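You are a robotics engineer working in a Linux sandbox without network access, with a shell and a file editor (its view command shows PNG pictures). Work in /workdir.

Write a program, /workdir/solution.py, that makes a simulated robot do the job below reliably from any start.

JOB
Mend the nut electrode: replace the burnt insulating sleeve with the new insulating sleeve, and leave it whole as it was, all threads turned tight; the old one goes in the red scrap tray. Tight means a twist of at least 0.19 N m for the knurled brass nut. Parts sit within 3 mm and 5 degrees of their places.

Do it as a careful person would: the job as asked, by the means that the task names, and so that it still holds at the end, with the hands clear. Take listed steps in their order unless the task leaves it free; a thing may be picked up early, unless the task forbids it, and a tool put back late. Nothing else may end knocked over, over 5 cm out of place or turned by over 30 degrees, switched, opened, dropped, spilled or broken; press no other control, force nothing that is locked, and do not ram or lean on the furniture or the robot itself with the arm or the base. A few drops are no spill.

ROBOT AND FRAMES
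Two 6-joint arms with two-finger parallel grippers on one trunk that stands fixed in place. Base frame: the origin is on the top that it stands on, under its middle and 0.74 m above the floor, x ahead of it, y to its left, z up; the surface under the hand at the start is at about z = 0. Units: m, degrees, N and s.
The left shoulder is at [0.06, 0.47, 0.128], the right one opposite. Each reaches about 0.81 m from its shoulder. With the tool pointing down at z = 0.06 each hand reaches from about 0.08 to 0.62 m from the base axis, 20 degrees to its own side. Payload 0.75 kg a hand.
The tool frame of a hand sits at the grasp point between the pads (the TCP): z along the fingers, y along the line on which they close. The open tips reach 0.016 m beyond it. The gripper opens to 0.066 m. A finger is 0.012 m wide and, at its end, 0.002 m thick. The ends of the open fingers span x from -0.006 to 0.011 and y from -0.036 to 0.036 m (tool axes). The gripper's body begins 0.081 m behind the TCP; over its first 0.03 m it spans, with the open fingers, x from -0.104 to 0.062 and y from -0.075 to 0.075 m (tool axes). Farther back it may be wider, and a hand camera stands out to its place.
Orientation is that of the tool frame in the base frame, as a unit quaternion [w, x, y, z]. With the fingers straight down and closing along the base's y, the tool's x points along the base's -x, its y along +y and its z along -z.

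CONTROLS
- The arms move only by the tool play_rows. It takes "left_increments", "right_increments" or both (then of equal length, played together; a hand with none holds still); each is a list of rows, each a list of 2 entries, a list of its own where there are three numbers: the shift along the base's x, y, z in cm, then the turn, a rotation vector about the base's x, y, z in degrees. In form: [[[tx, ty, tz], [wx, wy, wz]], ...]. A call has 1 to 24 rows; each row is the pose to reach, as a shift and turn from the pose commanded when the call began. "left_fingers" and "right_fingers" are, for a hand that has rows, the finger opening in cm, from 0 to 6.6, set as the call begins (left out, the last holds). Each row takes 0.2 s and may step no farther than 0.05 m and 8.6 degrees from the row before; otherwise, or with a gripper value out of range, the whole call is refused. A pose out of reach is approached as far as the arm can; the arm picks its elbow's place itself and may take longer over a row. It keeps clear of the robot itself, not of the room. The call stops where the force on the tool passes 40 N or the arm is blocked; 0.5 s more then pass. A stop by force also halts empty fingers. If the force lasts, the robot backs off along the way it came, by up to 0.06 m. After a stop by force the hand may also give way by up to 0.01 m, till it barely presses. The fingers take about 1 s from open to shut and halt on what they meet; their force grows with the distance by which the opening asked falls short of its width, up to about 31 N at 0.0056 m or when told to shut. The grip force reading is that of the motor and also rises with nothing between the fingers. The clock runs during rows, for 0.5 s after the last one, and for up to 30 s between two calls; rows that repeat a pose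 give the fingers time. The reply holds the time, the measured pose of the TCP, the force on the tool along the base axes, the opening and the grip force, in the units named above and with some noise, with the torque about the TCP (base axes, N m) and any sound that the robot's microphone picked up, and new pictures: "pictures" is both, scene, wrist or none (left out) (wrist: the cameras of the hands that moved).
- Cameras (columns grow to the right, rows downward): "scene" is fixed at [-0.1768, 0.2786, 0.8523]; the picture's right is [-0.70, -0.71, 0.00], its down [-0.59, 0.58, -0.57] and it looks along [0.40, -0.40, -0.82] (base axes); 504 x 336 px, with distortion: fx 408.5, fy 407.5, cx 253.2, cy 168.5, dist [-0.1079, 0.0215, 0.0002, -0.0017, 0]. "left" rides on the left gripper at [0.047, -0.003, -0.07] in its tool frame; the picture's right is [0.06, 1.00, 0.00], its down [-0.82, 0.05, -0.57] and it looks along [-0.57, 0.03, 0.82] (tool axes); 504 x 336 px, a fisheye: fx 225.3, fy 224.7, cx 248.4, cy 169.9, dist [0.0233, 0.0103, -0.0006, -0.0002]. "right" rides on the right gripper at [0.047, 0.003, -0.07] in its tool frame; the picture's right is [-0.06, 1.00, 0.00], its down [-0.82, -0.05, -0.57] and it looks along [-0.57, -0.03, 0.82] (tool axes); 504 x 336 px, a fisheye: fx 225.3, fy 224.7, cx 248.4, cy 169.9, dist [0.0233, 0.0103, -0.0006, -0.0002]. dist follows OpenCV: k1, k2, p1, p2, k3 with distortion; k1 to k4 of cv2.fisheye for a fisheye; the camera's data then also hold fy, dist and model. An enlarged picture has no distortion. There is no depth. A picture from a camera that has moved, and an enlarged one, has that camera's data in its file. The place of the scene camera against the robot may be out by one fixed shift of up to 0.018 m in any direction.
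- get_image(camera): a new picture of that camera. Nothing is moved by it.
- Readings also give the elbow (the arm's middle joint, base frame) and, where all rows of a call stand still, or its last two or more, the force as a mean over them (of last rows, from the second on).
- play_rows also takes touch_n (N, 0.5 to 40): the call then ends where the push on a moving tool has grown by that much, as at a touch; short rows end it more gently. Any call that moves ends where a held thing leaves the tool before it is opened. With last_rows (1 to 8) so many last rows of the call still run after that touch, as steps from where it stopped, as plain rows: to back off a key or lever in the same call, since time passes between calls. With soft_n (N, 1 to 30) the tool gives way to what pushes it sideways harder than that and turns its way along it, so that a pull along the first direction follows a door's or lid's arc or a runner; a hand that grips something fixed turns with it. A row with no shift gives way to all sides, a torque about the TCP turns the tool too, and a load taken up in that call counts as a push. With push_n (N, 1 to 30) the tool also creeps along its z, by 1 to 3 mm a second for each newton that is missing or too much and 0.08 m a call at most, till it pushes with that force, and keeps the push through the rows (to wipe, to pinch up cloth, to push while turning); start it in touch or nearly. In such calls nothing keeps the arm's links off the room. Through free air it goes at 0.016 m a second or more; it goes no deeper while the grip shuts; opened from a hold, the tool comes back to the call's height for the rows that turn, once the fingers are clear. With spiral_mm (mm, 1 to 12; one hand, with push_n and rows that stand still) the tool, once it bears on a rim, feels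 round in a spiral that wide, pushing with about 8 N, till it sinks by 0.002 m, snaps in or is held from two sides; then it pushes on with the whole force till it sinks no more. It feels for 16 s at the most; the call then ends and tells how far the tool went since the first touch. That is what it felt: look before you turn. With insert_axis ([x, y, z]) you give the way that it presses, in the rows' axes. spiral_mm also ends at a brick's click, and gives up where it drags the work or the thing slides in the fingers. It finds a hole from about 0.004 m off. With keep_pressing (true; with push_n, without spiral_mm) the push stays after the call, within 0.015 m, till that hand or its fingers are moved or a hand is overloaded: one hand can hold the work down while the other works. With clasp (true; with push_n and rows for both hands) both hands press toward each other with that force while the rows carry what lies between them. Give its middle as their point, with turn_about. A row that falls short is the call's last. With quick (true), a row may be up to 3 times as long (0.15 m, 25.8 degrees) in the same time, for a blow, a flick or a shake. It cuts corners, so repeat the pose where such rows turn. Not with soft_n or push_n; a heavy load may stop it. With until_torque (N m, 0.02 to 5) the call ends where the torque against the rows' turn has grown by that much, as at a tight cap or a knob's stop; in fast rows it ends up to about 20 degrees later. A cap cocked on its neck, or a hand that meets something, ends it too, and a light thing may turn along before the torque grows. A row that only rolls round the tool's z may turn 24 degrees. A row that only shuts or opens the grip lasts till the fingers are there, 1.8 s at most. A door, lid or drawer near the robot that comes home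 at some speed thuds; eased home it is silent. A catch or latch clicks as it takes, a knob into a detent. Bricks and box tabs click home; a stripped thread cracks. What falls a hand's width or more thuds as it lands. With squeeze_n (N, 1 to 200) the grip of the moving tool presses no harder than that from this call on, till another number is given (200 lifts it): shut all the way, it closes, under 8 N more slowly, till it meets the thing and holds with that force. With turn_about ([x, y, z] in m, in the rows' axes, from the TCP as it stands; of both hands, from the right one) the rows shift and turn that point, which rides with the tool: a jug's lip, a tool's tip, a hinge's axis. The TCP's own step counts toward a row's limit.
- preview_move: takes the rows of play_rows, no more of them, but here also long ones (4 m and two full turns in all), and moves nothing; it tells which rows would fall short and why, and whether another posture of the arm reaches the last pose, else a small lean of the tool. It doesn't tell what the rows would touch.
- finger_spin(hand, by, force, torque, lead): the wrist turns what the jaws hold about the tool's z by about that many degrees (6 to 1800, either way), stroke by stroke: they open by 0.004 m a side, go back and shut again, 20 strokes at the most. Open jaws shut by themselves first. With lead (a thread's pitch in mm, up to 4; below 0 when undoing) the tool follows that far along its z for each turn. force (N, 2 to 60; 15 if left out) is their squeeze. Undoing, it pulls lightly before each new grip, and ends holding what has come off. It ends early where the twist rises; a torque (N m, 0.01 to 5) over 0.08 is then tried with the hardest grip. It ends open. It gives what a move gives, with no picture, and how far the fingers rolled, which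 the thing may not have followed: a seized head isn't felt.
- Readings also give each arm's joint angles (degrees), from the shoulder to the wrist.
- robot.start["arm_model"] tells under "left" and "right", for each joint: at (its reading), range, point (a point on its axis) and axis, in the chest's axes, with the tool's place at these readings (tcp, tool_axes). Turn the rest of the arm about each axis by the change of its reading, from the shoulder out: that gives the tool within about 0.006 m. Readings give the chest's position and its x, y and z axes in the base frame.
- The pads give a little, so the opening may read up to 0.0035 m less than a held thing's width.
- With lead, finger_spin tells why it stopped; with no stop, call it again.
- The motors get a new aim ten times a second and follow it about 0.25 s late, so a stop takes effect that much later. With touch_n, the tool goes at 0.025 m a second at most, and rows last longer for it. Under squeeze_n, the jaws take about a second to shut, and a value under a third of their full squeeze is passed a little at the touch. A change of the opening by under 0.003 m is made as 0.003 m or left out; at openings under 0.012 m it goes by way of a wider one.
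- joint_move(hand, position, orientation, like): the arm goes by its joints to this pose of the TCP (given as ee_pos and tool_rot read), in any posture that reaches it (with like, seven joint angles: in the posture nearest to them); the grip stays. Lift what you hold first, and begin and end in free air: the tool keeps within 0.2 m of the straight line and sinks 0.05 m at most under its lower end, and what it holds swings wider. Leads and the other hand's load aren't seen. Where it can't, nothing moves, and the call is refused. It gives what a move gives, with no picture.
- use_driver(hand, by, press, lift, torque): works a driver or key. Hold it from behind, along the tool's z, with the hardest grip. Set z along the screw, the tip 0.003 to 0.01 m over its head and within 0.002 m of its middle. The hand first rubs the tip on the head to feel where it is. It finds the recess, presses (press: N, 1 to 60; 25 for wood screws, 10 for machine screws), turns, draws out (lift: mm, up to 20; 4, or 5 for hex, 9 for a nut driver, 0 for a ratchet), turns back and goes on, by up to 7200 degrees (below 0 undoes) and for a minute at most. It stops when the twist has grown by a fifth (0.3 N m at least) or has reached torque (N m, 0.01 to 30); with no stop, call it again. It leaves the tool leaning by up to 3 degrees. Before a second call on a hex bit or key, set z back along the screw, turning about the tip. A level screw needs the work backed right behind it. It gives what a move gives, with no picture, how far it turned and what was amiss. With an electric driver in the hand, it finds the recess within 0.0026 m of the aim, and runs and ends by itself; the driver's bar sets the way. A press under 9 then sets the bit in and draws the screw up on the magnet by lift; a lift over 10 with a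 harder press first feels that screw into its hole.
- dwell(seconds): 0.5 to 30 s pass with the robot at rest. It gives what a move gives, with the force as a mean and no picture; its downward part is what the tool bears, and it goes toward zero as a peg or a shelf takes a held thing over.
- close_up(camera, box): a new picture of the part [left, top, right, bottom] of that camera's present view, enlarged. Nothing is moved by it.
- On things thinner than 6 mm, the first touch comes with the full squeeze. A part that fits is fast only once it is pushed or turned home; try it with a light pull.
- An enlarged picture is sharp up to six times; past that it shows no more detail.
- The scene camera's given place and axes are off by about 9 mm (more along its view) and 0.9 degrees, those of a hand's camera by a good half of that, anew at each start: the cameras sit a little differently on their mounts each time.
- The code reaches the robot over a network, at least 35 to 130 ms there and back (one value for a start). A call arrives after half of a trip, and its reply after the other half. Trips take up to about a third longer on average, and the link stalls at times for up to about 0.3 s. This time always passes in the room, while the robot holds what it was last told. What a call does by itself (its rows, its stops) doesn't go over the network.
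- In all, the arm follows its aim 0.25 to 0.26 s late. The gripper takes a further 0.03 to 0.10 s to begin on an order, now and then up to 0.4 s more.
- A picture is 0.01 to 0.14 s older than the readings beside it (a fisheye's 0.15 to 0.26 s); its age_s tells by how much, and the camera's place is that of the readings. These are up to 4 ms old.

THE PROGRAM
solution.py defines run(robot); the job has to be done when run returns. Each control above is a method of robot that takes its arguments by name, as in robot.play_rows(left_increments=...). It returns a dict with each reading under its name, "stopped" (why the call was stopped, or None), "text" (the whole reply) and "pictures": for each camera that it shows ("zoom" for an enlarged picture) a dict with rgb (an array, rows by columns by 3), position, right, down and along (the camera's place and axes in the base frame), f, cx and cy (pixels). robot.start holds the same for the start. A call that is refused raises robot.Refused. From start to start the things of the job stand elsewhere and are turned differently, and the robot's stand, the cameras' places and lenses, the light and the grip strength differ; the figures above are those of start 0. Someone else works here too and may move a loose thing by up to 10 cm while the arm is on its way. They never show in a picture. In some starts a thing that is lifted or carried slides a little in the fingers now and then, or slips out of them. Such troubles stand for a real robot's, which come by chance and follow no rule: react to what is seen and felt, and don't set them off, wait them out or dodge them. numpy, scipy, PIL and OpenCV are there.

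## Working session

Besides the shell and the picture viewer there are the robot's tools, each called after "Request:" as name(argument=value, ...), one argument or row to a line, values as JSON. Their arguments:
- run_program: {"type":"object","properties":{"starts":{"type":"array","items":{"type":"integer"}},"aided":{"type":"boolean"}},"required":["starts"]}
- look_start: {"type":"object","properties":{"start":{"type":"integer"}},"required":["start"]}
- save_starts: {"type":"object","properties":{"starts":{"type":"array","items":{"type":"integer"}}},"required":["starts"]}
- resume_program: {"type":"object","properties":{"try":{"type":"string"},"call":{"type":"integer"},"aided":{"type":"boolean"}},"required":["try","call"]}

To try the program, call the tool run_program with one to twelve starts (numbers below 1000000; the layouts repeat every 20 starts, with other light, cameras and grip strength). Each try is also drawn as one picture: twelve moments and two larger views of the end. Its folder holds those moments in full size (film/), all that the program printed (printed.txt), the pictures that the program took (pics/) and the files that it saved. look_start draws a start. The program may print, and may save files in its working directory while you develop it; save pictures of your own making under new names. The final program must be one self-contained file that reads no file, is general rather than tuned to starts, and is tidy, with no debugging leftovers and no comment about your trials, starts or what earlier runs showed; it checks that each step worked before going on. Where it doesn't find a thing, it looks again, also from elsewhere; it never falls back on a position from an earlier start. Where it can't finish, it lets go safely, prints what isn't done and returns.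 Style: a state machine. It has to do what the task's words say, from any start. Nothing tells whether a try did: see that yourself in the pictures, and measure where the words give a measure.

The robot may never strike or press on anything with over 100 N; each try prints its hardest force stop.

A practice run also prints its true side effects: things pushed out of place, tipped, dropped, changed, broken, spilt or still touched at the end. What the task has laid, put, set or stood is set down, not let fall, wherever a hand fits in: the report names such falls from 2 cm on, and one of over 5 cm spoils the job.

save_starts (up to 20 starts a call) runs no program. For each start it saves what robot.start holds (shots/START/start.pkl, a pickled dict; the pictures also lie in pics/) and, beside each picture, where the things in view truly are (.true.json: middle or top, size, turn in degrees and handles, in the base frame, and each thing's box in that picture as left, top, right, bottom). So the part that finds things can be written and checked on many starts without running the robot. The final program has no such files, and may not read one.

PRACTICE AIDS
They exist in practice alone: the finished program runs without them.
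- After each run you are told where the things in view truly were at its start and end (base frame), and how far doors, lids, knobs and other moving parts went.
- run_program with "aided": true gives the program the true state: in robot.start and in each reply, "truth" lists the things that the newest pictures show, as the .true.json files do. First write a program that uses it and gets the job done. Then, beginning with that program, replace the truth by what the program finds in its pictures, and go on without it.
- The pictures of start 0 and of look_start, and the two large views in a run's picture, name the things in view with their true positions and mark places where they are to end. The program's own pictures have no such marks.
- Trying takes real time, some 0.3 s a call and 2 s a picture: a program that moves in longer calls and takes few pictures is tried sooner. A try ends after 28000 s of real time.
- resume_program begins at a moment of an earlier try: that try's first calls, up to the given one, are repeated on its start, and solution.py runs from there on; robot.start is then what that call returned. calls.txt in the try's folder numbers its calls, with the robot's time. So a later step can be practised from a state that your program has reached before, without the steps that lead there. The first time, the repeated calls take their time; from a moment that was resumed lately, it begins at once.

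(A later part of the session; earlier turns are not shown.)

```bash
cd /workdir; grep -v 'glide\|nut z' runs/014_start0/printed.txt | cut -c1-150 | head -130
```

```text
fingers 1.0 [ 0.35  0.25  1.04 -0.57  0.4   0.2 ]
base 0.48 [-1.69 -5.86  2.95 -1.33  1.23 -0.47]
base 0.45 [-0.45 -0.15 -0.25  0.1  -0.49 -0.32]
fingers 1.0 [ 1.56 -0.94 -2.53 -0.22 -0.27  0.57]
base 0.94 [ 3.63  9.96  8.39 -2.87  2.13  0.08]
base 0.95 [1.37 0.03 0.35 0.18 0.49 0.36]
base 0.94 [-0.6   0.28  0.38 -0.22  0.27  0.22]
see ring 0.93 [-0.25  0.53  0.65  0.02 -0.02 -0.  ]
  T white spatter ring ([0.25, 0.02, 0.087], [0.052, 0.052, 0.013], -90.0, 0, [0.08, 0.093])
shut ring open 0.0505 30.8 tool [ 0.46 -1.94 99.17] lag [-0.28 -0.38 -0.22  0.01 -0.16  0.24] tq -0.03 [-0.6, 1.4, 3.6] []
see ring 0.9 [ 0.3  -0.79  0.5   0.16  0.2  -0.  ]
  T white spatter ring ([0.25, 0.02, 0.087], [0.052, 0.052, 0.013], -90.0, 0, [0.08, 0.093])
out ring True
see ring 0.89 [ 0.04 -0.1   0.07 -0.45 -0.15  0.  ]
  T white spatter ring ([0.142, -0.003, 0.028], [0.052, 0.052, 0.013], -103.0, 0, [0.022, 0.035])
put ring False [ 0.6  -1.51  0.68]
see ring 0.95 [ 0.33  0.95  0.63 -0.27 -0.12  0.  ]
  T white spatter ring ([0.142, -0.003, 0.007], [0.052, 0.052, 0.013], -103.0, 0, [0.0, 0.013])
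base 0.96 [ 0.64  0.25 -0.07 -0.06 -0.03  0.03]
rolled open 0.0421 29.8 tool [ 0.09 -0.25 83.5 ] lag [ 0.37 -0.49 -0.06 -0.03  0.11  0.44] tq -0.08 [2.8, -4.8, 6.3] []
out nut False
rolled open 0.043 30.3 tool [ 0.2   2.05 83.07] lag [-0.06 -1.51 -0.62  0.07  0.25  0.22] tq -0.11 [1.9, -3.0, 0.5] []
out nut False
rolled open 0.0429 30.3 tool [ 0.19  1.18 84.76] lag [-0.11 -0.57 -0.72 -0.06 -0.27  0.36] tq -0.09 [-0.4, -0.4, 5.4] []
out nut False
rolled open 0.0421 31.2 tool [-0.05 -0.56 89.1 ] lag [ 0.18 -1.6  -0.76  0.01 -0.11  0.12] tq -0.11 [1.8, -1.1, 0.5] []
out nut False
rolled open 0.0432 30.8 tool [ 0.04  2.18 84.87] lag [ 0.27 -0.5  -0.35  0.22 -0.04  0.31] tq -0.08 [2.0, -0.9, 6.0] []
out nut True
see nut 0.53 [ 0.7   0.13  0.5  -0.49  0.25  0.  ]
  T knurled brass nut ([0.249, 0.022, 0.082], [0.044, 0.044, 0.02], 65.0, 1, [0.072, 0.093])
out nut True
see nut 0.53 [-0.13  0.51  2.18 -0.56  1.01 -0.  ]
  T knurled brass nut ([0.108, 0.099, 0.032], [0.044, 0.044, 0.02], -110.0, 1, [0.021, 0.042])
put nut False [0.18 0.17 2.18]
see nut 0.48 [ 0.51 -0.61 -0.9  -0.33 -0.02 -0.  ]
  T knurled brass nut ([0.109, 0.096, 0.01], [0.044, 0.044, 0.02], -110.0, 0, [0.0, 0.02])
base 0.93 [ 0.07  0.1   0.33 -0.5  -0.11 -0.03]
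see head 0.84 [-0.33 -0.2   0.12 -0.14  0.13  0.  ]
  T copper head ([0.249, 0.02, 0.087], [0.033, 0.033, 0.034], -88.0, 0, [0.07, 0.104])
shut head open 0.026 30.8 tool [  1.53  -3.74 104.33] lag [ 0.2  -0.6  -0.16  0.01  0.05 -0.01] tq 0.05 [1.9, -2.6, 4.5] []
see head 0.87 [-0.44  0.8   0.16 -0.14  0.19  0.  ]
  T copper head ([0.25, 0.02, 0.087], [0.033, 0.033, 0.034], -87.0, 0, [0.07, 0.104])
out head True
see head 0.85 [ 0.03 -0.01 -0.04 -0.05 -0.11 -0.  ]
  T copper head ([0.194, 0.219, 0.041], [0.033, 0.033, 0.034], -80.0, 1, [0.024, 0.058])
put head False [ 1.5  -1.19 -0.63]
see head 0.81 [-0.38  0.26 -0.95  0.15  0.16 -0.  ]
  T copper head ([0.197, 0.217, 0.017], [0.033, 0.033, 0.034], -79.0, 0, [0.0, 0.034])
base 0.94 [ 0.24 -0.34 -0.05 -0.12 -0.09 -0.04]
see pin 0.92 [-0.08  0.76 -0.32  0.35  0.34 -0.  ]
  T black guide pin ([0.25, 0.02, 0.096], [0.018, 0.018, 0.056], -89.0, 0, [0.068, 0.124])
shut pin open 0.0073 30.9 tool [  1.57  -1.78 117.  ] lag [ 0.2  -0.51 -0.46  0.16  0.16 -0.06] tq 0.01 [1.9, -2.2, 2.7] []
see pin 0.84 [ 0.18 -0.68  0.67 -0.44 -0.1   0.  ]
  T black guide pin ([0.25, 0.021, 0.096], [0.018, 0.018, 0.056], -90.0, 0, [0.068, 0.124])
out pin True
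see pin 0.78 [ 0.14 -0.03 -0.27  0.08 -0.16 -0.  ]
  T black guide pin ([0.272, 0.158, 0.067], [0.018, 0.018, 0.056], -79.0, 0, [0.039, 0.095])
see holder 0.74 [-2.61  0.99  1.24 -0.18 -0.29  0.  ]
  T pin holder ([0.27, 0.16, 0.011], [0.044, 0.044, 0.021], -90.0, 0, [0.0, 0.021])
put pin False [-0.15 -0.23 -1.32]
see pin 0.87 [ 0.52 -0.93 -1.9   0.15  0.28  0.  ]
  T black guide pin ([0.27, 0.159, 0.032], [0.018, 0.018, 0.056], -79.0, 0, [0.004, 0.06])
base 0.32 [-2.68  3.44 -0.05  0.25 -0.07  0.78]
see old 0.58 [ 0.04 -0.56  0.91 -0.04 -0.28 -0.  ]
  T burnt insulating sleeve ([0.249, 0.02, 0.069], [0.018, 0.018, 0.038], -91.0, 2, [0.05, 0.089])
shut old open 0.0147 31.1 tool [ 6.49  0.68 90.8 ] lag [ 0.42 -0.45 -0.68  0.27  0.23 -0.19] tq -0.04 [-0.4, -2.1, 3.2] []
see old 0.73 [-0.36 -0.13  0.08  0.41  0.4   0.  ]
  T burnt insulating sleeve ([0.25, 0.02, 0.069], [0.018, 0.018, 0.038], -89.0, 1, [0.05, 0.088])
out old True
[ 64.31 -16.45 133.86  -0.16  62.47  -0.46]
  T burnt insulating sleeve ([0.168, -0.246, 0.023], [0.018, 0.018, 0.038], -90.0, 0, [0.004, 0.042])
see new 0.93 [-3.1   3.22  0.8  -0.41 -0.04 -0.  ]
  T new insulating sleeve ([0.189, 0.099, 0.019], [0.018, 0.018, 0.038], -161.0, 0, [0.0, 0.038])
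shut new open 0.0168 31.6 tool [-58.56  78.11  41.08] lag [ 0.23 -0.31 -0.37  0.05  0.17 -0.05] tq 0.06 [0.6, -1.2, 4.4] []
base 0.93 [-0.43  0.85 -0.31 -0.33 -0.15 -0.05]
see new 0.8 [ 0.12 -0.15 -0.52  0.34 -0.1   0.  ]
  T new insulating sleeve ([0.251, 0.019, 0.097], [0.018, 0.018, 0.038], -157.0, 0, [0.078, 0.117])
insert new False [ 0.21 -0.16 18.82]
see new 0.77 [-0.09  0.19  0.04  0.25  0.1   0.  ]
  T new insulating sleeve ([0.25, 0.019, 0.088], [0.018, 0.018, 0.038], -157.0, 0, [0.069, 0.107])
see new 0.88 [ 0.28  0.31  0.95  0.37  0.24 -0.  ]
  T new insulating sleeve ([0.25, 0.02, 0.069], [0.018, 0.018, 0.038], -155.0, 0, [0.05, 0.088])
see pin 0.87 [-0.35  1.85 -0.92  0.19  0.09 -0.  ]
  T black guide pin ([0.27, 0.159, 0.032], [0.018, 0.018, 0.056], -79.0, 0, [0.004, 0.06])
shut pin open 0.0073 31.4 tool [ 23.43 136.47  53.33] lag [ 0.35 -0.15 -0.09 -0.2  -0.22  0.07] tq 0.06 [1.7, -0.2, 3.7] []
base 0.93 [ 0.23 -0.15  0.27 -0.13 -0.07 -0.09]
see pin 0.85 [ 0.14 -0.13  1.31  0.14 -0.19 -0.  ]
  T black guide pin ([0.249, 0.018, 0.126], [0.018, 0.018, 0.056], -90.0, 0, [0.098, 0.154])
insert pin False [ 0.49 -0.59  0.56]
see pin 0.74 [ 0.1  -0.18  0.05 -0.22 -0.06  0.  ]
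  T black guide pin ([0.251, 0.019, 0.096], [0.018, 0.018, 0.056], -90.0, 0, [0.068, 0.124])
see pin 0.91 [ 0.45 -0.56 -0.76  0.52  0.42 -0.  ]
  T black guide pin ([0.251, 0.019, 0.096], [0.018, 0.018, 0.056], -90.0, 0, [0.068, 0.124])
see head 0.8 [-0.45  2.11 -0.22  0.05  0.1   0.  ]
  T copper head ([0.197, 0.217, 0.017], [0.033, 0.033, 0.034], -79.0, 0, [0.0, 0.034])
shut head open 0.0256 30.8 tool [-48.06 195.79  32.43] lag [-0.43 -0.3   0.25 -0.11 -0.32  0.26] tq -0.07 [0.2, -1.1, 9.0] []
base 0.94 [ 0.21 -0.25 -0.17 -0.06 -0.07 -0.05]
see head 0.91 [-0.34  0.55  0.43  0.21  0.29  0.  ]
  T copper head ([0.249, 0.02, 0.15], [0.033, 0.033, 0.034], -84.0, 0, [0.133, 0.167])
insert head False [-0.45 -0.32  0.01]
see head 0.84 [-0.08  0.15  0.09  0.4   0.26 -0.  ]
  T copper head ([0.25, 0.02, 0.087], [0.033, 0.033, 0.034], -85.0, 0, [0.07, 0.104])
see head 0.83 [-0.1  -0.9  -0.08 -0.07  0.07 -0.  ]
  T copper head ([0.25, 0.02, 0.087], [0.033, 0.033, 0.034], -85.0, 0, [0.07, 0.104])
see nut 0.54 [-0.33  4.6  -0.08 -0.43 -0.2   0.  ]
  T knurled brass nut ([0.109, 0.096, 0.01], [0.044, 0.044, 0.02], -110.0, 0, [0.0, 0.02])
shut nut open 0.0432 30.6 tool [-137.96   77.12   20.39] lag [-0.41 -0.29 -0.41  0.03  0.32 -0.18] tq -0.06 [-0.9, -2.1, 6.9] []
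base 0.95 [-0.52  0.19  0.2  -0.12 -0.04 -0.02]
see nut 0.54 [-0.14 -0.11  0.64 -0.32  0.92 -0.01]
  T knurled brass nut ([0.25, 0.019, 0.145], [0.044, 0.044, 0.02], -95.0, 0, [0.135, 0.155])
insert nut False [ 0.25 -1.8  27.69]
see nut 0.62 [-0.37  0.9   0.42  2.5   0.02  0.02]
  T knurled brass nut ([0.25, 0.018, 0.098], [0.044, 0.044, 0.02], -96.0, 6, [0.086, 0.111])
calls 379
first open 0.0432 30.9 tool [ -0.66  -2.7  103.98] lag [-0.17 -0.6  -0.67 -0.25 -0.58 -0.37] tq 0.11 [-2.9, 6.9, -0.2] []
  T knurled brass nut ([0.251, 0.015, 0.094], [0.044, 0.044, 0.02], 103.0, 9, [0.079, 0.109])
in open 0.0424 9.9 tool [-4.81 -1.16 90.2 ] lag [-0.41 -0.5  -0.74 -0.3  -1.27 -0.54] tq 0.19 [-5.5, 6.3, 6.5] []
  T knurled brass nut ([0.25, 0.02, 0.076], [0.044, 0.044, 0.02], 29.0, 0, [0.066, 0.086])
in open 0.0424 9.9 tool [ 0.12 -0.12 88.73] lag [ 0.01 -0.54 -0.95  0.13 -0.74 -0.26] tq 0.06 [-2.2, 8.2, 3.2] []
  T knurled brass nut ([0.25, 0.02, 0.076], [0.044, 0.044, 0.02], -53.0, 0, [0.066, 0.086])
in open 0.0424 9.9 tool [ 0.12 -0.32 88.25] lag [ 0.03 -0.57 -0.99  0.05 -0.6  -0.38] tq 0.1 [-2.4, 4.4, 4.1] []
  T knurled brass nut ([0.25, 0.02, 0.075], [0.044, 0.044, 0.02], -132.0, 0, [0.065, 0.085])
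in open 0.0424 9.9 tool [ 0.32 -0.04 87.95] lag [ 0.07 -0.65 -0.92  0.03 -0.74 -0.41] tq 0.1 [-4.0, 11.2, 1.8] []
  T knurled brass nut ([0.25, 0.02, 0.075], [0.044, 0.044, 0.02], 148.0, 0, [0.065, 0.085])
in open 0.0433 11.2 tool [-2.67 -0.59 91.21] lag [-0.3  -1.76 -0.71 -0.17 -1.13 -0.6 ] tq 0.14 [-2.7, 5.2, 0.0] []
  T knurled brass nut ([0.25, 0.02, 0.075], [0.044, 0.044, 0.02], 69.0, 0, [0.065, 0.085])
in open 0.0424 11.5 tool [ 0.45 -0.7  91.04] lag [-0.08 -1.56 -1.07  0.14 -0.32 -0.64] tq 0.09 [1.0, -1.5, 0.2] []
  T knurled brass nut ([0.25, 0.02, 0.074], [0.044, 0.044, 0.02], -22.0, 0, [0.064, 0.084])
in open 0.0424 12.2 tool [-0.55 -0.31 90.7 ] lag [-0.07 -1.6  -1.08 -0.11 -0.5  -0.34] tq 0.1 [-1.8, 4.0, 0.4] []
```

```bash
cd /workdir; ls; ls runs; wc -l src/* dev/*; cat mk.sh; cat src/00_head.py src/10_shapes.py src/15_models.py
```

```text
__pycache__
dev
mk.sh
mont.py
pics
runs
shots
solution.py
src
start0
002_start8
003_start8
004_start1
004_start8
005_start0
006_start0
006_start2
007_start2
008_start0
009_start0
010_start0
011_start0
012_start0
013_start0
013_start1
014_start0
   62 src/00_head.py
  117 src/10_shapes.py
   31 src/15_models.py
  158 src/20_vision.py
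   59 src/30_chain.py
  227 src/40_arm.py
   32 dev/c1.py
   35 dev/c2.py
   46 dev/c3.py
   10 dev/c4.py
    7 dev/c5.py
   11 dev/calls.py
   57 dev/common.py
   23 dev/e1.py
  112 dev/e10.py
   22 dev/e2.py
   60 dev/e3.py
   22 dev/e4.py
   38 dev/e5.py
   29 dev/e6.py
   57 dev/e7.py
   73 dev/e8.py
   12 dev/e9.py
   23 dev/h1.py
   24 dev/l1.py
   11 dev/l2.py
   13 dev/l3.py
   25 dev/logger.py
   19 dev/m1.py
   29 dev/m2.py
    7 dev/pick.py
    5 dev/s1.py
    9 dev/show.py
   13 dev/t1.py
    6 dev/t2.py
   48 dev/t3.py
   55 dev/xlib.py
 1587 total
#!/bin/sh
cd /workdir; cat src/*.py "$@" dev/logger.py > solution.py; python3 -m py_compile solution.py; date
import cv2
import numpy as np
from scipy.spatial import ConvexHull
from scipy.spatial.transform import Rotation

MM = 0.001
DEG = np.pi / 180
UP = np.array([0.0, 0.0, 1.0])


# ---------------------------------------------------------------- rigid motions

def frame(place=(0, 0, 0), axes=None):
    pose = np.eye(4)
    pose[:3, 3] = place
    if axes is not None:
        pose[:3, :3] = axes
    return pose


def turn(vector):
    return Rotation.from_rotvec(vector).as_matrix()


def turn_vector(axes):
    return Rotation.from_matrix(axes).as_rotvec()


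def inverse(pose):
    return frame(-pose[:3, :3].T @ pose[:3, 3], pose[:3, :3].T)


def carry(pose, points):
    return np.asarray(points, float) @ pose[:3, :3].T + pose[:3, 3]


def shifted(pose, shift):
    return frame(pose[:3, 3] + shift, pose[:3, :3])


def nudged(pose, step):
    """The pose after a shift and a turn about its own origin, both in the outer axes."""
    return frame(pose[:3, 3] + step[:3], turn(step[3:]) @ pose[:3, :3])


def step_between(start, end):
    return np.r_[end[:3, 3] - start[:3, 3], turn_vector(end[:3, :3] @ start[:3, :3].T)]


def unit(vectors):
    return vectors / (np.linalg.norm(vectors, axis=-1, keepdims=True) + 1e-12)


def swing(a, b):
    """The smallest rotation that takes direction a to direction b."""
    axis = np.cross(a, b)
    return turn(unit(axis) * np.arctan2(np.linalg.norm(axis), np.dot(a, b)))


def lean(pose):
    return np.arccos(np.clip(pose[2, 2], -1, 1))


# ---------------------------------------------------------------- solid shapes

class Lathe:
    """A solid of revolution. Its profile runs anticlockwise through (radius, height) in mm;
    a third entry of 0 marks a corner that shows no edge."""

    def __init__(self, profile, at=(0, 0)):
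        self.a = np.array([p[:2] for p in profile], float) * MM
        self.b = np.roll(self.a, -1, axis=0)
        self.crisp = [p[0] > 0 and (len(p) < 3 or bool(p[2])) for p in profile]
        self.normal = unit((self.b - self.a)[:, ::-1] * [1, -1])
        self.at = np.array([at[0], at[1], 0.0]) * MM

    def outline(self, eye, spacing):
        """Points on its edges and silhouette, their tangents, and the way out of the solid."""
        eye = eye - self.at
        pieces = []
        for i, (a, b) in enumerate(zip(self.a, self.b)):
            if self.crisp[i]:
                count = max(16, int(2 * np.pi * a[0] / spacing))
                angle = np.arange(count) * 2 * np.pi / count
                radial = np.c_[np.cos(angle), np.sin(angle), np.zeros(count)]
                out = unit(self.normal[i] + self.normal[i - 1])
                pieces.append((radial * a[0] + UP * a[1], np.cross(UP, radial),
                               radial * out[0] + UP * out[1]))
            nr, nz = self.normal[i]
            count = int(np.linalg.norm(b - a) / spacing)
            if nr > 0.3 and count:
                cosine = (nr * a[0] + nz * (a[1] - eye[2])) / (nr * np.hypot(*eye[:2]) + 1e-12)
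                for side in (1, -1) if abs(cosine) < 1 else ():
                    angle = np.arctan2(eye[1], eye[0]) + side * np.arccos(cosine)
                    basis = np.array([[np.cos(angle), np.sin(angle), 0], UP])
                    along = (np.arange(count)[:, None] + 0.5) / count
                    pieces.append(((a + along * (b - a)) @ basis,
                                   np.tile(unit(b - a) @ basis, (count, 1)),
                                   np.tile(self.normal[i] @ basis, (count, 1))))
        points, tangents, outward = (np.vstack(p) for p in zip(*pieces))
        return points + self.at, tangents, outward

    def hides(self, eye, points):
        eye = eye - self.at
        ray = points - self.at - eye
        hidden = np.zeros(len(points), bool)
        flat2 = ray[:, 0] ** 2 + ray[:, 1] ** 2
        flat1 = ray[:, :2] @ eye[:2]
        flat0 = eye[:2] @ eye[:2]
        with np.errstate(all="ignore"):
            for (r0, z0), (r1, z1) in zip(self.a, self.b):
                if abs(z1 - z0) < 1e-5:
                    t = (z0 - eye[2]) / ray[:, 2]
                    radius = np.sqrt(flat2 * t * t + 2 * flat1 * t + flat0)
                    hidden |= (t > 0) & (t < 1) & (radius >= min(r0, r1)) & (radius <= max(r0, r1))
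                elif max(r0, r1) > 0:
                    slope = (r1 - r0) / (z1 - z0)
                    base, rate = r0 + slope * (eye[2] - z0), slope * ray[:, 2]
                    qa, qb, qc = flat2 - rate ** 2, flat1 - base * rate, flat0 - base ** 2
                    root = np.sqrt(qb * qb - qa * qc)
                    for t in ((-qb - root) / qa, (-qb + root) / qa):
                        z = eye[2] + t * ray[:, 2]
                        hidden |= (t > 0) & (t < 1) & (z >= min(z0, z1)) & (z <= max(z0, z1))
        return hidden


class Block:
    """A convex solid, given by its corners in mm and by the index pairs of the edges it shows.
    With a rounding it is that much bigger, and only its silhouette counts."""

    def __init__(self, corners, edges=(), rounding=0.0):
        self.corners = np.array(corners, float) * MM
        self.faces = ConvexHull(self.corners).equations
        self.edges = edges
        self.rounding = rounding * MM

    def outline(self, eye, spacing):
        pieces = [(np.zeros((0, 3)),) * 3]
        for i, j in self.edges:
            a, b = self.corners[i], self.corners[j]
            touching = self.faces[np.abs(self.faces @ np.r_[(a + b) / 2, 1]) < 1e-6]
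            out = unit(touching[:, :3].sum(0))
            if self.rounding:
                facing = touching @ np.r_[eye, 1] > 0
                if facing.all() or not facing.any():
                    continue
                grazed = unit(np.cross(b - a, eye - a))
                out = grazed * np.sign(grazed @ out)
            count = max(2, int(np.linalg.norm(b - a) / spacing))
            along = 0.05 + 0.9 * (np.arange(count)[:, None] + 0.5) / count
            pieces.append((a + along * (b - a) + out * self.rounding,
                           np.tile(unit(b - a), (count, 1)), np.tile(out, (count, 1))))
        return tuple(np.vstack(p) for p in zip(*pieces))

    def hides(self, eye, points):
        start = self.faces @ np.r_[eye, 1]
        rate = (points - eye) @ self.faces[:, :3].T
        with np.errstate(all="ignore"):
            t = -start / rate
        enter = np.where(rate < 0, t, 0).max(1)
        leave = np.where(rate >= 0, t, 1).min(1)
        return np.maximum(enter, 0) < np.minimum(leave, 1)


def prism(polygon, bottom, top, levels=(0, 1), rounding=0.0):
    n = len(polygon)
    corners = [(x, y, z) for z in (bottom, top) for x, y in polygon]
    edges = [(k * n + i, k * n + (i + 1) % n) for k in levels for i in range(n)]
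    return Block(corners, edges, rounding)


def hexagon(radius, start, at=(0, 0)):
    angles = (start + 60 * np.arange(6)) * DEG
    return np.c_[np.cos(angles), np.sin(angles)] * radius + at


def rectangle(x, y):
    return [(x, y), (-x, y), (-x, -y), (x, -y)]


# ---------------------------------------------------------------- the things of the job (mm)

def base_shapes():
    shapes = [prism(rectangle(42.4, 57.5), 2.5, 10.3, rounding=2.5),
              prism(hexagon(25.9, 0), 12, 25.4, levels=(1,)),
              Lathe([(0, 25.4), (19.9, 25.4, 0), (19.9, 50.1), (16.7, 50.1, 0), (16.7, 69), (15.7, 70, 0),
                     (10.6, 70, 0), (9.8, 69.2), (9.8, 50, 0), (0, 50)])]
    for at in rectangle(34, 49):
        shapes += [Lathe([(0, 12), (4.73, 12, 0), (4.73, 14.9), (4, 15.4, 0), (0, 15.4)], at),
                   prism(hexagon(2.26, 0, at), 14.4, 15.42, levels=(1,))]
    return shapes


def finger_shapes(opening):
    corners = np.array([(8.7, 0, 16.4), (-1.2, 0, 16.4), (8.7, 1.5, 16.4), (15.3, 20.7, -22),
                        (-15.3, 3.9, -22), (15.3, 3.9, -22), (-1.2, 1.5, 16.4), (-15.3, 19, -22)])
    corners[:, 1] += opening / MM / 2
    return [Block(corners * [1, side, 1], [(0, 1), (0, 2), (2, 3), (1, 4)]) for side in (1, -1)]


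BASE = base_shapes()
RING = [Lathe([(14.1, 1.2, 0), (14.9, 0), (25.2, 0, 0), (26, 0.8), (26, 12.3), (25.2, 13.3, 0), (15, 13.3),
               (14.1, 12.1, 0)])]
NUT = [Lathe([(17.3, 0), (21.9, 0.4), (21.9, 20), (14.3, 20), (14.3, 13.5), (17.3, 13.5, 0)])]
HEAD = [Lathe([(9.9, 0), (16.3, 0.5), (16.3, 3.3), (13.6, 3.3, 0), (13.6, 33.1), (12.7, 34.1), (5.8, 34.1),
               (5.5, 33.3, 0), (5.5, 25, 0), (9.9, 25, 0)])]
PIN = [Lathe([(0, 0), (5, 0, 0), (6, 1), (6, 20, 0), (9, 20.2), (9, 26), (4.55, 28), (4.55, 49, 0), (2, 56),
              (0, 56)])]
SLEEVE = [Lathe([(6.5, 0, 0), (9, 0.5), (9, 37.4), (7.1, 38), (6.5, 37.3, 0)])]
HOLDER = [Lathe([(0, 0), (22, 0, 0), (22, 3), (15, 3), (15, 21.2), (6.7, 21.2), (6.7, 4, 0), (0, 4)])]
```

```bash
cd /workdir; cat src/20_vision.py src/30_chain.py
```

```text
# ---------------------------------------------------------------- pictures and model fitting

class View:
    """A picture with its lens model and the camera's pose as the robot reads it."""

    def __init__(self, picture):
        self.rgb = np.asarray(picture["rgb"])
        self.size = np.array(self.rgb.shape[1::-1])
        self.f = np.array([picture["f"], picture.get("fy", picture["f"])], float)
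        self.centre = np.array([picture["cx"], picture["cy"]], float)
        self.model = picture.get("model")
        self.dist = np.array(picture.get("dist", ()), float)
        u, _, v = np.linalg.svd(np.array([picture[k] for k in ("right", "down", "along")]).T)
        self.pose = frame(picture["position"], u @ v)
        smooth = cv2.GaussianBlur(self.rgb.astype(np.float32), (0, 0), 0.7)
        red, green, blue = np.log(smooth + 25).transpose(2, 0, 1)
        self.tones = np.dstack([(red + green + blue) / 3, red - blue, 2 * green - red - blue])

    def project(self, points):
        points = np.atleast_2d(points)
        if self.model == "fisheye":
            radius = np.hypot(points[:, 0], points[:, 1]) + 1e-12
            angle = np.arctan2(radius, points[:, 2])
            bent = angle * np.polyval(np.r_[self.dist[::-1], 1], angle ** 2)
            flat = points[:, :2] * (bent / radius)[:, None]
        else:
            flat = points[:, :2] / np.maximum(points[:, 2:], 1e-4)
            if self.model == "radial":
                square = (flat ** 2).sum(1, keepdims=True)
                flat = flat * (1 + self.dist[0] * square + self.dist[1] * square ** 2)
        return flat * self.f + self.centre

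    def rays(self, pixels):
        flat = (np.atleast_2d(pixels) - self.centre) / self.f
        bent = np.linalg.norm(flat, axis=1, keepdims=True) + 1e-12
        factors = {"fisheye": self.dist, "radial": self.dist[:2]}.get(self.model, np.zeros(1))
        plain = bent
        for _ in range(8):
            plain = bent / np.polyval(np.r_[factors[::-1], 1], plain ** 2)
        angle = plain if self.model == "fisheye" else np.arctan(plain)
        return np.c_[flat / bent * np.sin(angle), np.cos(angle)]

    def inside(self, pixels, margin=0):
        return ((pixels >= margin) & (pixels <= self.size - 1 - margin)).all(-1)

    def sample(self, image, pixels):
        pixels = pixels.astype(np.float32)
        return cv2.remap(image, pixels[..., 0], pixels[..., 1], cv2.INTER_LINEAR,
                         borderMode=cv2.BORDER_REPLICATE)


def hidden_by(solids, points):
    """Which points (camera frame) lie behind any of the (shapes, pose) solids."""
    hidden = np.zeros(len(points), bool)
    for shapes, pose in solids:
        back = inverse(pose)
        local = carry(back, points)
        for shape in shapes:
            hidden |= shape.hides(back[:3, 3], local)
    return hidden


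def visible_edges(view, shapes, pose, others, gap=5):
    """The model's visible edge points in the camera frame, with their pixels and normals."""
    spacing = max(gap * np.linalg.norm(pose[:3, 3]) / view.f[0], 0.5 * MM)
    eye = inverse(pose)[:3, 3]
    points, tangents, outward = (np.vstack(p) for p in zip(*(s.outline(eye, spacing) for s in shapes)))
    probes = carry(pose, points + outward * 0.1 * MM)
    points, tangents = carry(pose, points), tangents @ pose[:3, :3].T
    pixels = view.project(points)
    seen = view.inside(pixels, 4) & (points[:, 2] > 0.01)
    seen[seen] = ~hidden_by([(shapes, pose)] + list(others), probes[seen])
    along = unit(view.project(points + tangents * 0.01 * MM) - pixels)
    return points[seen], pixels[seen], along[seen, ::-1] * [1, -1], seen


def edge_offsets(view, pixels, normals, reach):
    """For each point, the offset along its normal of the likeliest edge, and that edge's strength."""
    steps = np.arange(-reach - 1.5, reach + 1.6, 0.5)
    lines = pixels[:, None] + steps[None, :, None] * normals[:, None]
    side = (normals[:, ::-1] * [1, -1])[:, None]
    tones = sum(view.sample(view.tones, lines + k * side) for k in (-1.5, 0, 1.5)) / 3
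    slope = np.linalg.norm(tones[:, 2:] - tones[:, :-2], axis=2)
    before, middle, after = slope[:, :-2], slope[:, 1:-1], slope[:, 2:]
    steps = steps[2:-2]
    peak = (middle >= before) & (middle > after)
    score = peak * np.sqrt(middle) * np.exp(-(steps / reach) ** 2)
    at = np.arange(len(pixels)), score.argmax(1)
    shift = 0.25 * (after[at] - before[at]) / (2 * middle[at] - before[at] - after[at] + 1e-9)
    return steps[at[1]] + np.clip(shift, -0.25, 0.25), middle[at] * peak[at]


def best_shift(view, pixels, normals, reach):
    """The shift in pixels that lays the model's edges best on the picture's, and how well."""
    shrink = max(1.0, reach / 14)
    tones = cv2.GaussianBlur(view.tones, (0, 0), 0.7 * shrink)
    across, down = (cv2.Sobel(tones, cv2.CV_32F, *d, scale=shrink / 8) for d in ((1, 0), (0, 1)))
    xx, xy, yy = (across ** 2).sum(2), (across * down).sum(2), (down ** 2).sum(2)
    field = np.dstack([xx - yy, 2 * xy]) / (xx + yy + 0.02 ** 2)[..., None]
    steps = np.arange(-reach, reach + 0.1, shrink)
    shifts = np.dstack(np.meshgrid(steps, steps)).reshape(-1, 2)
    places = pixels[:, None] + shifts[None]
    doubled = np.c_[normals[:, 0] ** 2 - normals[:, 1] ** 2, 2 * normals[:, 0] * normals[:, 1]]
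    scores = ((view.sample(field, places) * doubled[:, None]).sum(2) * view.inside(places)).mean(0)
    return shifts[scores.argmax()], scores.max()


def spread(shift, tilt, axes=np.eye(3)):
    """The information matrix of a pose known to these shifts and turns along the given axes."""
    scaled = np.kron(np.eye(2), axes) / np.r_[np.ones(3) * shift, np.ones(3) * tilt]
    return scaled @ scaled.T


def pixel_jacobian(view, points, normals, origin):
    here = view.project(points)
    rate = np.stack([((view.project(points + 1e-6 * e) - here) * normals).sum(1) / 1e-6
                     for e in np.eye(3)], axis=1)
    return np.c_[rate, np.cross(points - origin, rate)]


class Fit:
    """A fitted pose, the share of the model's edges that were found, and what they tell of it."""

    def __init__(self, pose, support=0.0, information=np.zeros((6, 6))):
        self.pose, self.support, self.information = pose, support, information


def fit_model(view, shapes, guess, trust, others=(), search=0.0, start=None):
    """Fit a model's edges to a picture. All poses are in the camera frame; trust is the
    information matrix of the guess, and others are the solids that may hide the model."""
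    pose = guess if start is None else start
    scale = view.f[0] / np.linalg.norm(pose[:3, 3])
    if search * scale > 3:
        points, pixels, normals, _ = visible_edges(view, shapes, pose, others)
        if len(points) < 15:
            return Fit(guess)
        shift, _ = best_shift(view, pixels, normals, search * scale)
        middle = points.mean(0)
        ray = view.rays(view.project(middle) + shift)[0]
        pose = shifted(pose, ray * np.linalg.norm(middle) - middle)
    for reach in (10, 7, 5, 4, 3, 2.5, 2, 2):
        points, pixels, normals, _ = visible_edges(view, shapes, pose, others)
        if len(points) < 15:
            return Fit(guess)
        offsets, strength = edge_offsets(view, pixels, normals, reach)
        jacobian = pixel_jacobian(view, points, normals, pose[:3, 3])
        clear = strength ** 2 / (strength ** 2 + 0.04 ** 2) / (0.5 * reach) ** 2
        pull = trust @ step_between(pose, guess)
        step = np.zeros(6)
        for _ in range(4):
            weights = clear / (1 + ((offsets - jacobian @ step) / (0.35 * reach)) ** 2) ** 2
            information = jacobian.T * weights @ jacobian
            step = np.linalg.solve(information + trust, jacobian.T * weights @ offsets + pull)
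        pose = nudged(pose, step)
    found = (np.abs(offsets - jacobian @ step) < 1.2) & (strength > 0.015)
    return Fit(pose, float(found.mean()), information)


# ---------------------------------------------------------------- kinematics

def read_pose(reading, side):
    w, x, y, z = reading[side + "_tool_rot"]
    return frame(reading[side + "_ee_pos"], Rotation.from_quat([x, y, z, w]).as_matrix())


class Chain:
    """The six moving joints of one arm, in radians."""

    def __init__(self, start, side):
        model = start["arm_model"][side]
        self.moving = [i for i, (low, high) in enumerate(model["range"]) if high > low]
        chest = frame(start["chest position"], np.array(start["chest axes"]).T)
        self.zero = np.array(model["at"])[self.moving] * DEG
        self.limits = np.array(model["range"])[self.moving] * DEG
        self.points = carry(chest, np.array(model["point"])[self.moving])
        self.axes = unit(np.array(model["axis"])[self.moving]) @ chest[:3, :3].T
        u, _, v = np.linalg.svd(np.array(model["tool_axes"]).T)
        self.tool = chest @ frame(model["tcp"], u @ v)
        self.shoulder = self.points[1]

    def forward(self, joints):
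        """The tool's pose and its Jacobian."""
        rotations = Rotation.from_rotvec(self.axes * (joints - self.zero)[:, None]).as_matrix()
        pose, points, axes = np.eye(4), [], []
        for rotation, point, axis in zip(rotations, self.points, self.axes):
            points.append(carry(pose, point))
            axes.append(pose[:3, :3] @ axis)
            pose = pose @ frame(point - rotation @ point, rotation)
        pose = pose @ self.tool
        return pose, np.c_[np.cross(axes, pose[:3, 3] - np.array(points)), axes].T

    def pose(self, joints):
        return self.forward(joints)[0]

    def solve(self, pose, joints):
        """The joints near the given ones that put the tool there, or None."""
        for _ in range(60):
            here, jacobian = self.forward(joints)
            error = step_between(here, pose)
            if np.abs(error).max() < 1e-6:
                return joints
            step = np.linalg.solve(jacobian.T @ jacobian + 1e-6 * np.eye(6), jacobian.T @ error)
            joints = joints + step / max(1.0, np.abs(step).max() / 0.4)
            joints[2] = max(joints[2], self.limits[2, 0])
        return None

    def best_joints(self, pose, joints):
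        """The joints that agree best with a rounded pose reading and rounded joint readings."""
        weights = np.r_[[1 / (0.02 * MM)] * 3, [1 / (0.04 * DEG)] * 9]
        best = joints
        for _ in range(2):
            here, jacobian = self.forward(best)
            best = best + np.linalg.lstsq(np.vstack([jacobian, np.eye(6)]) * weights[:, None],
                                          np.r_[step_between(here, pose), joints - best] * weights)[0]
        return best
```

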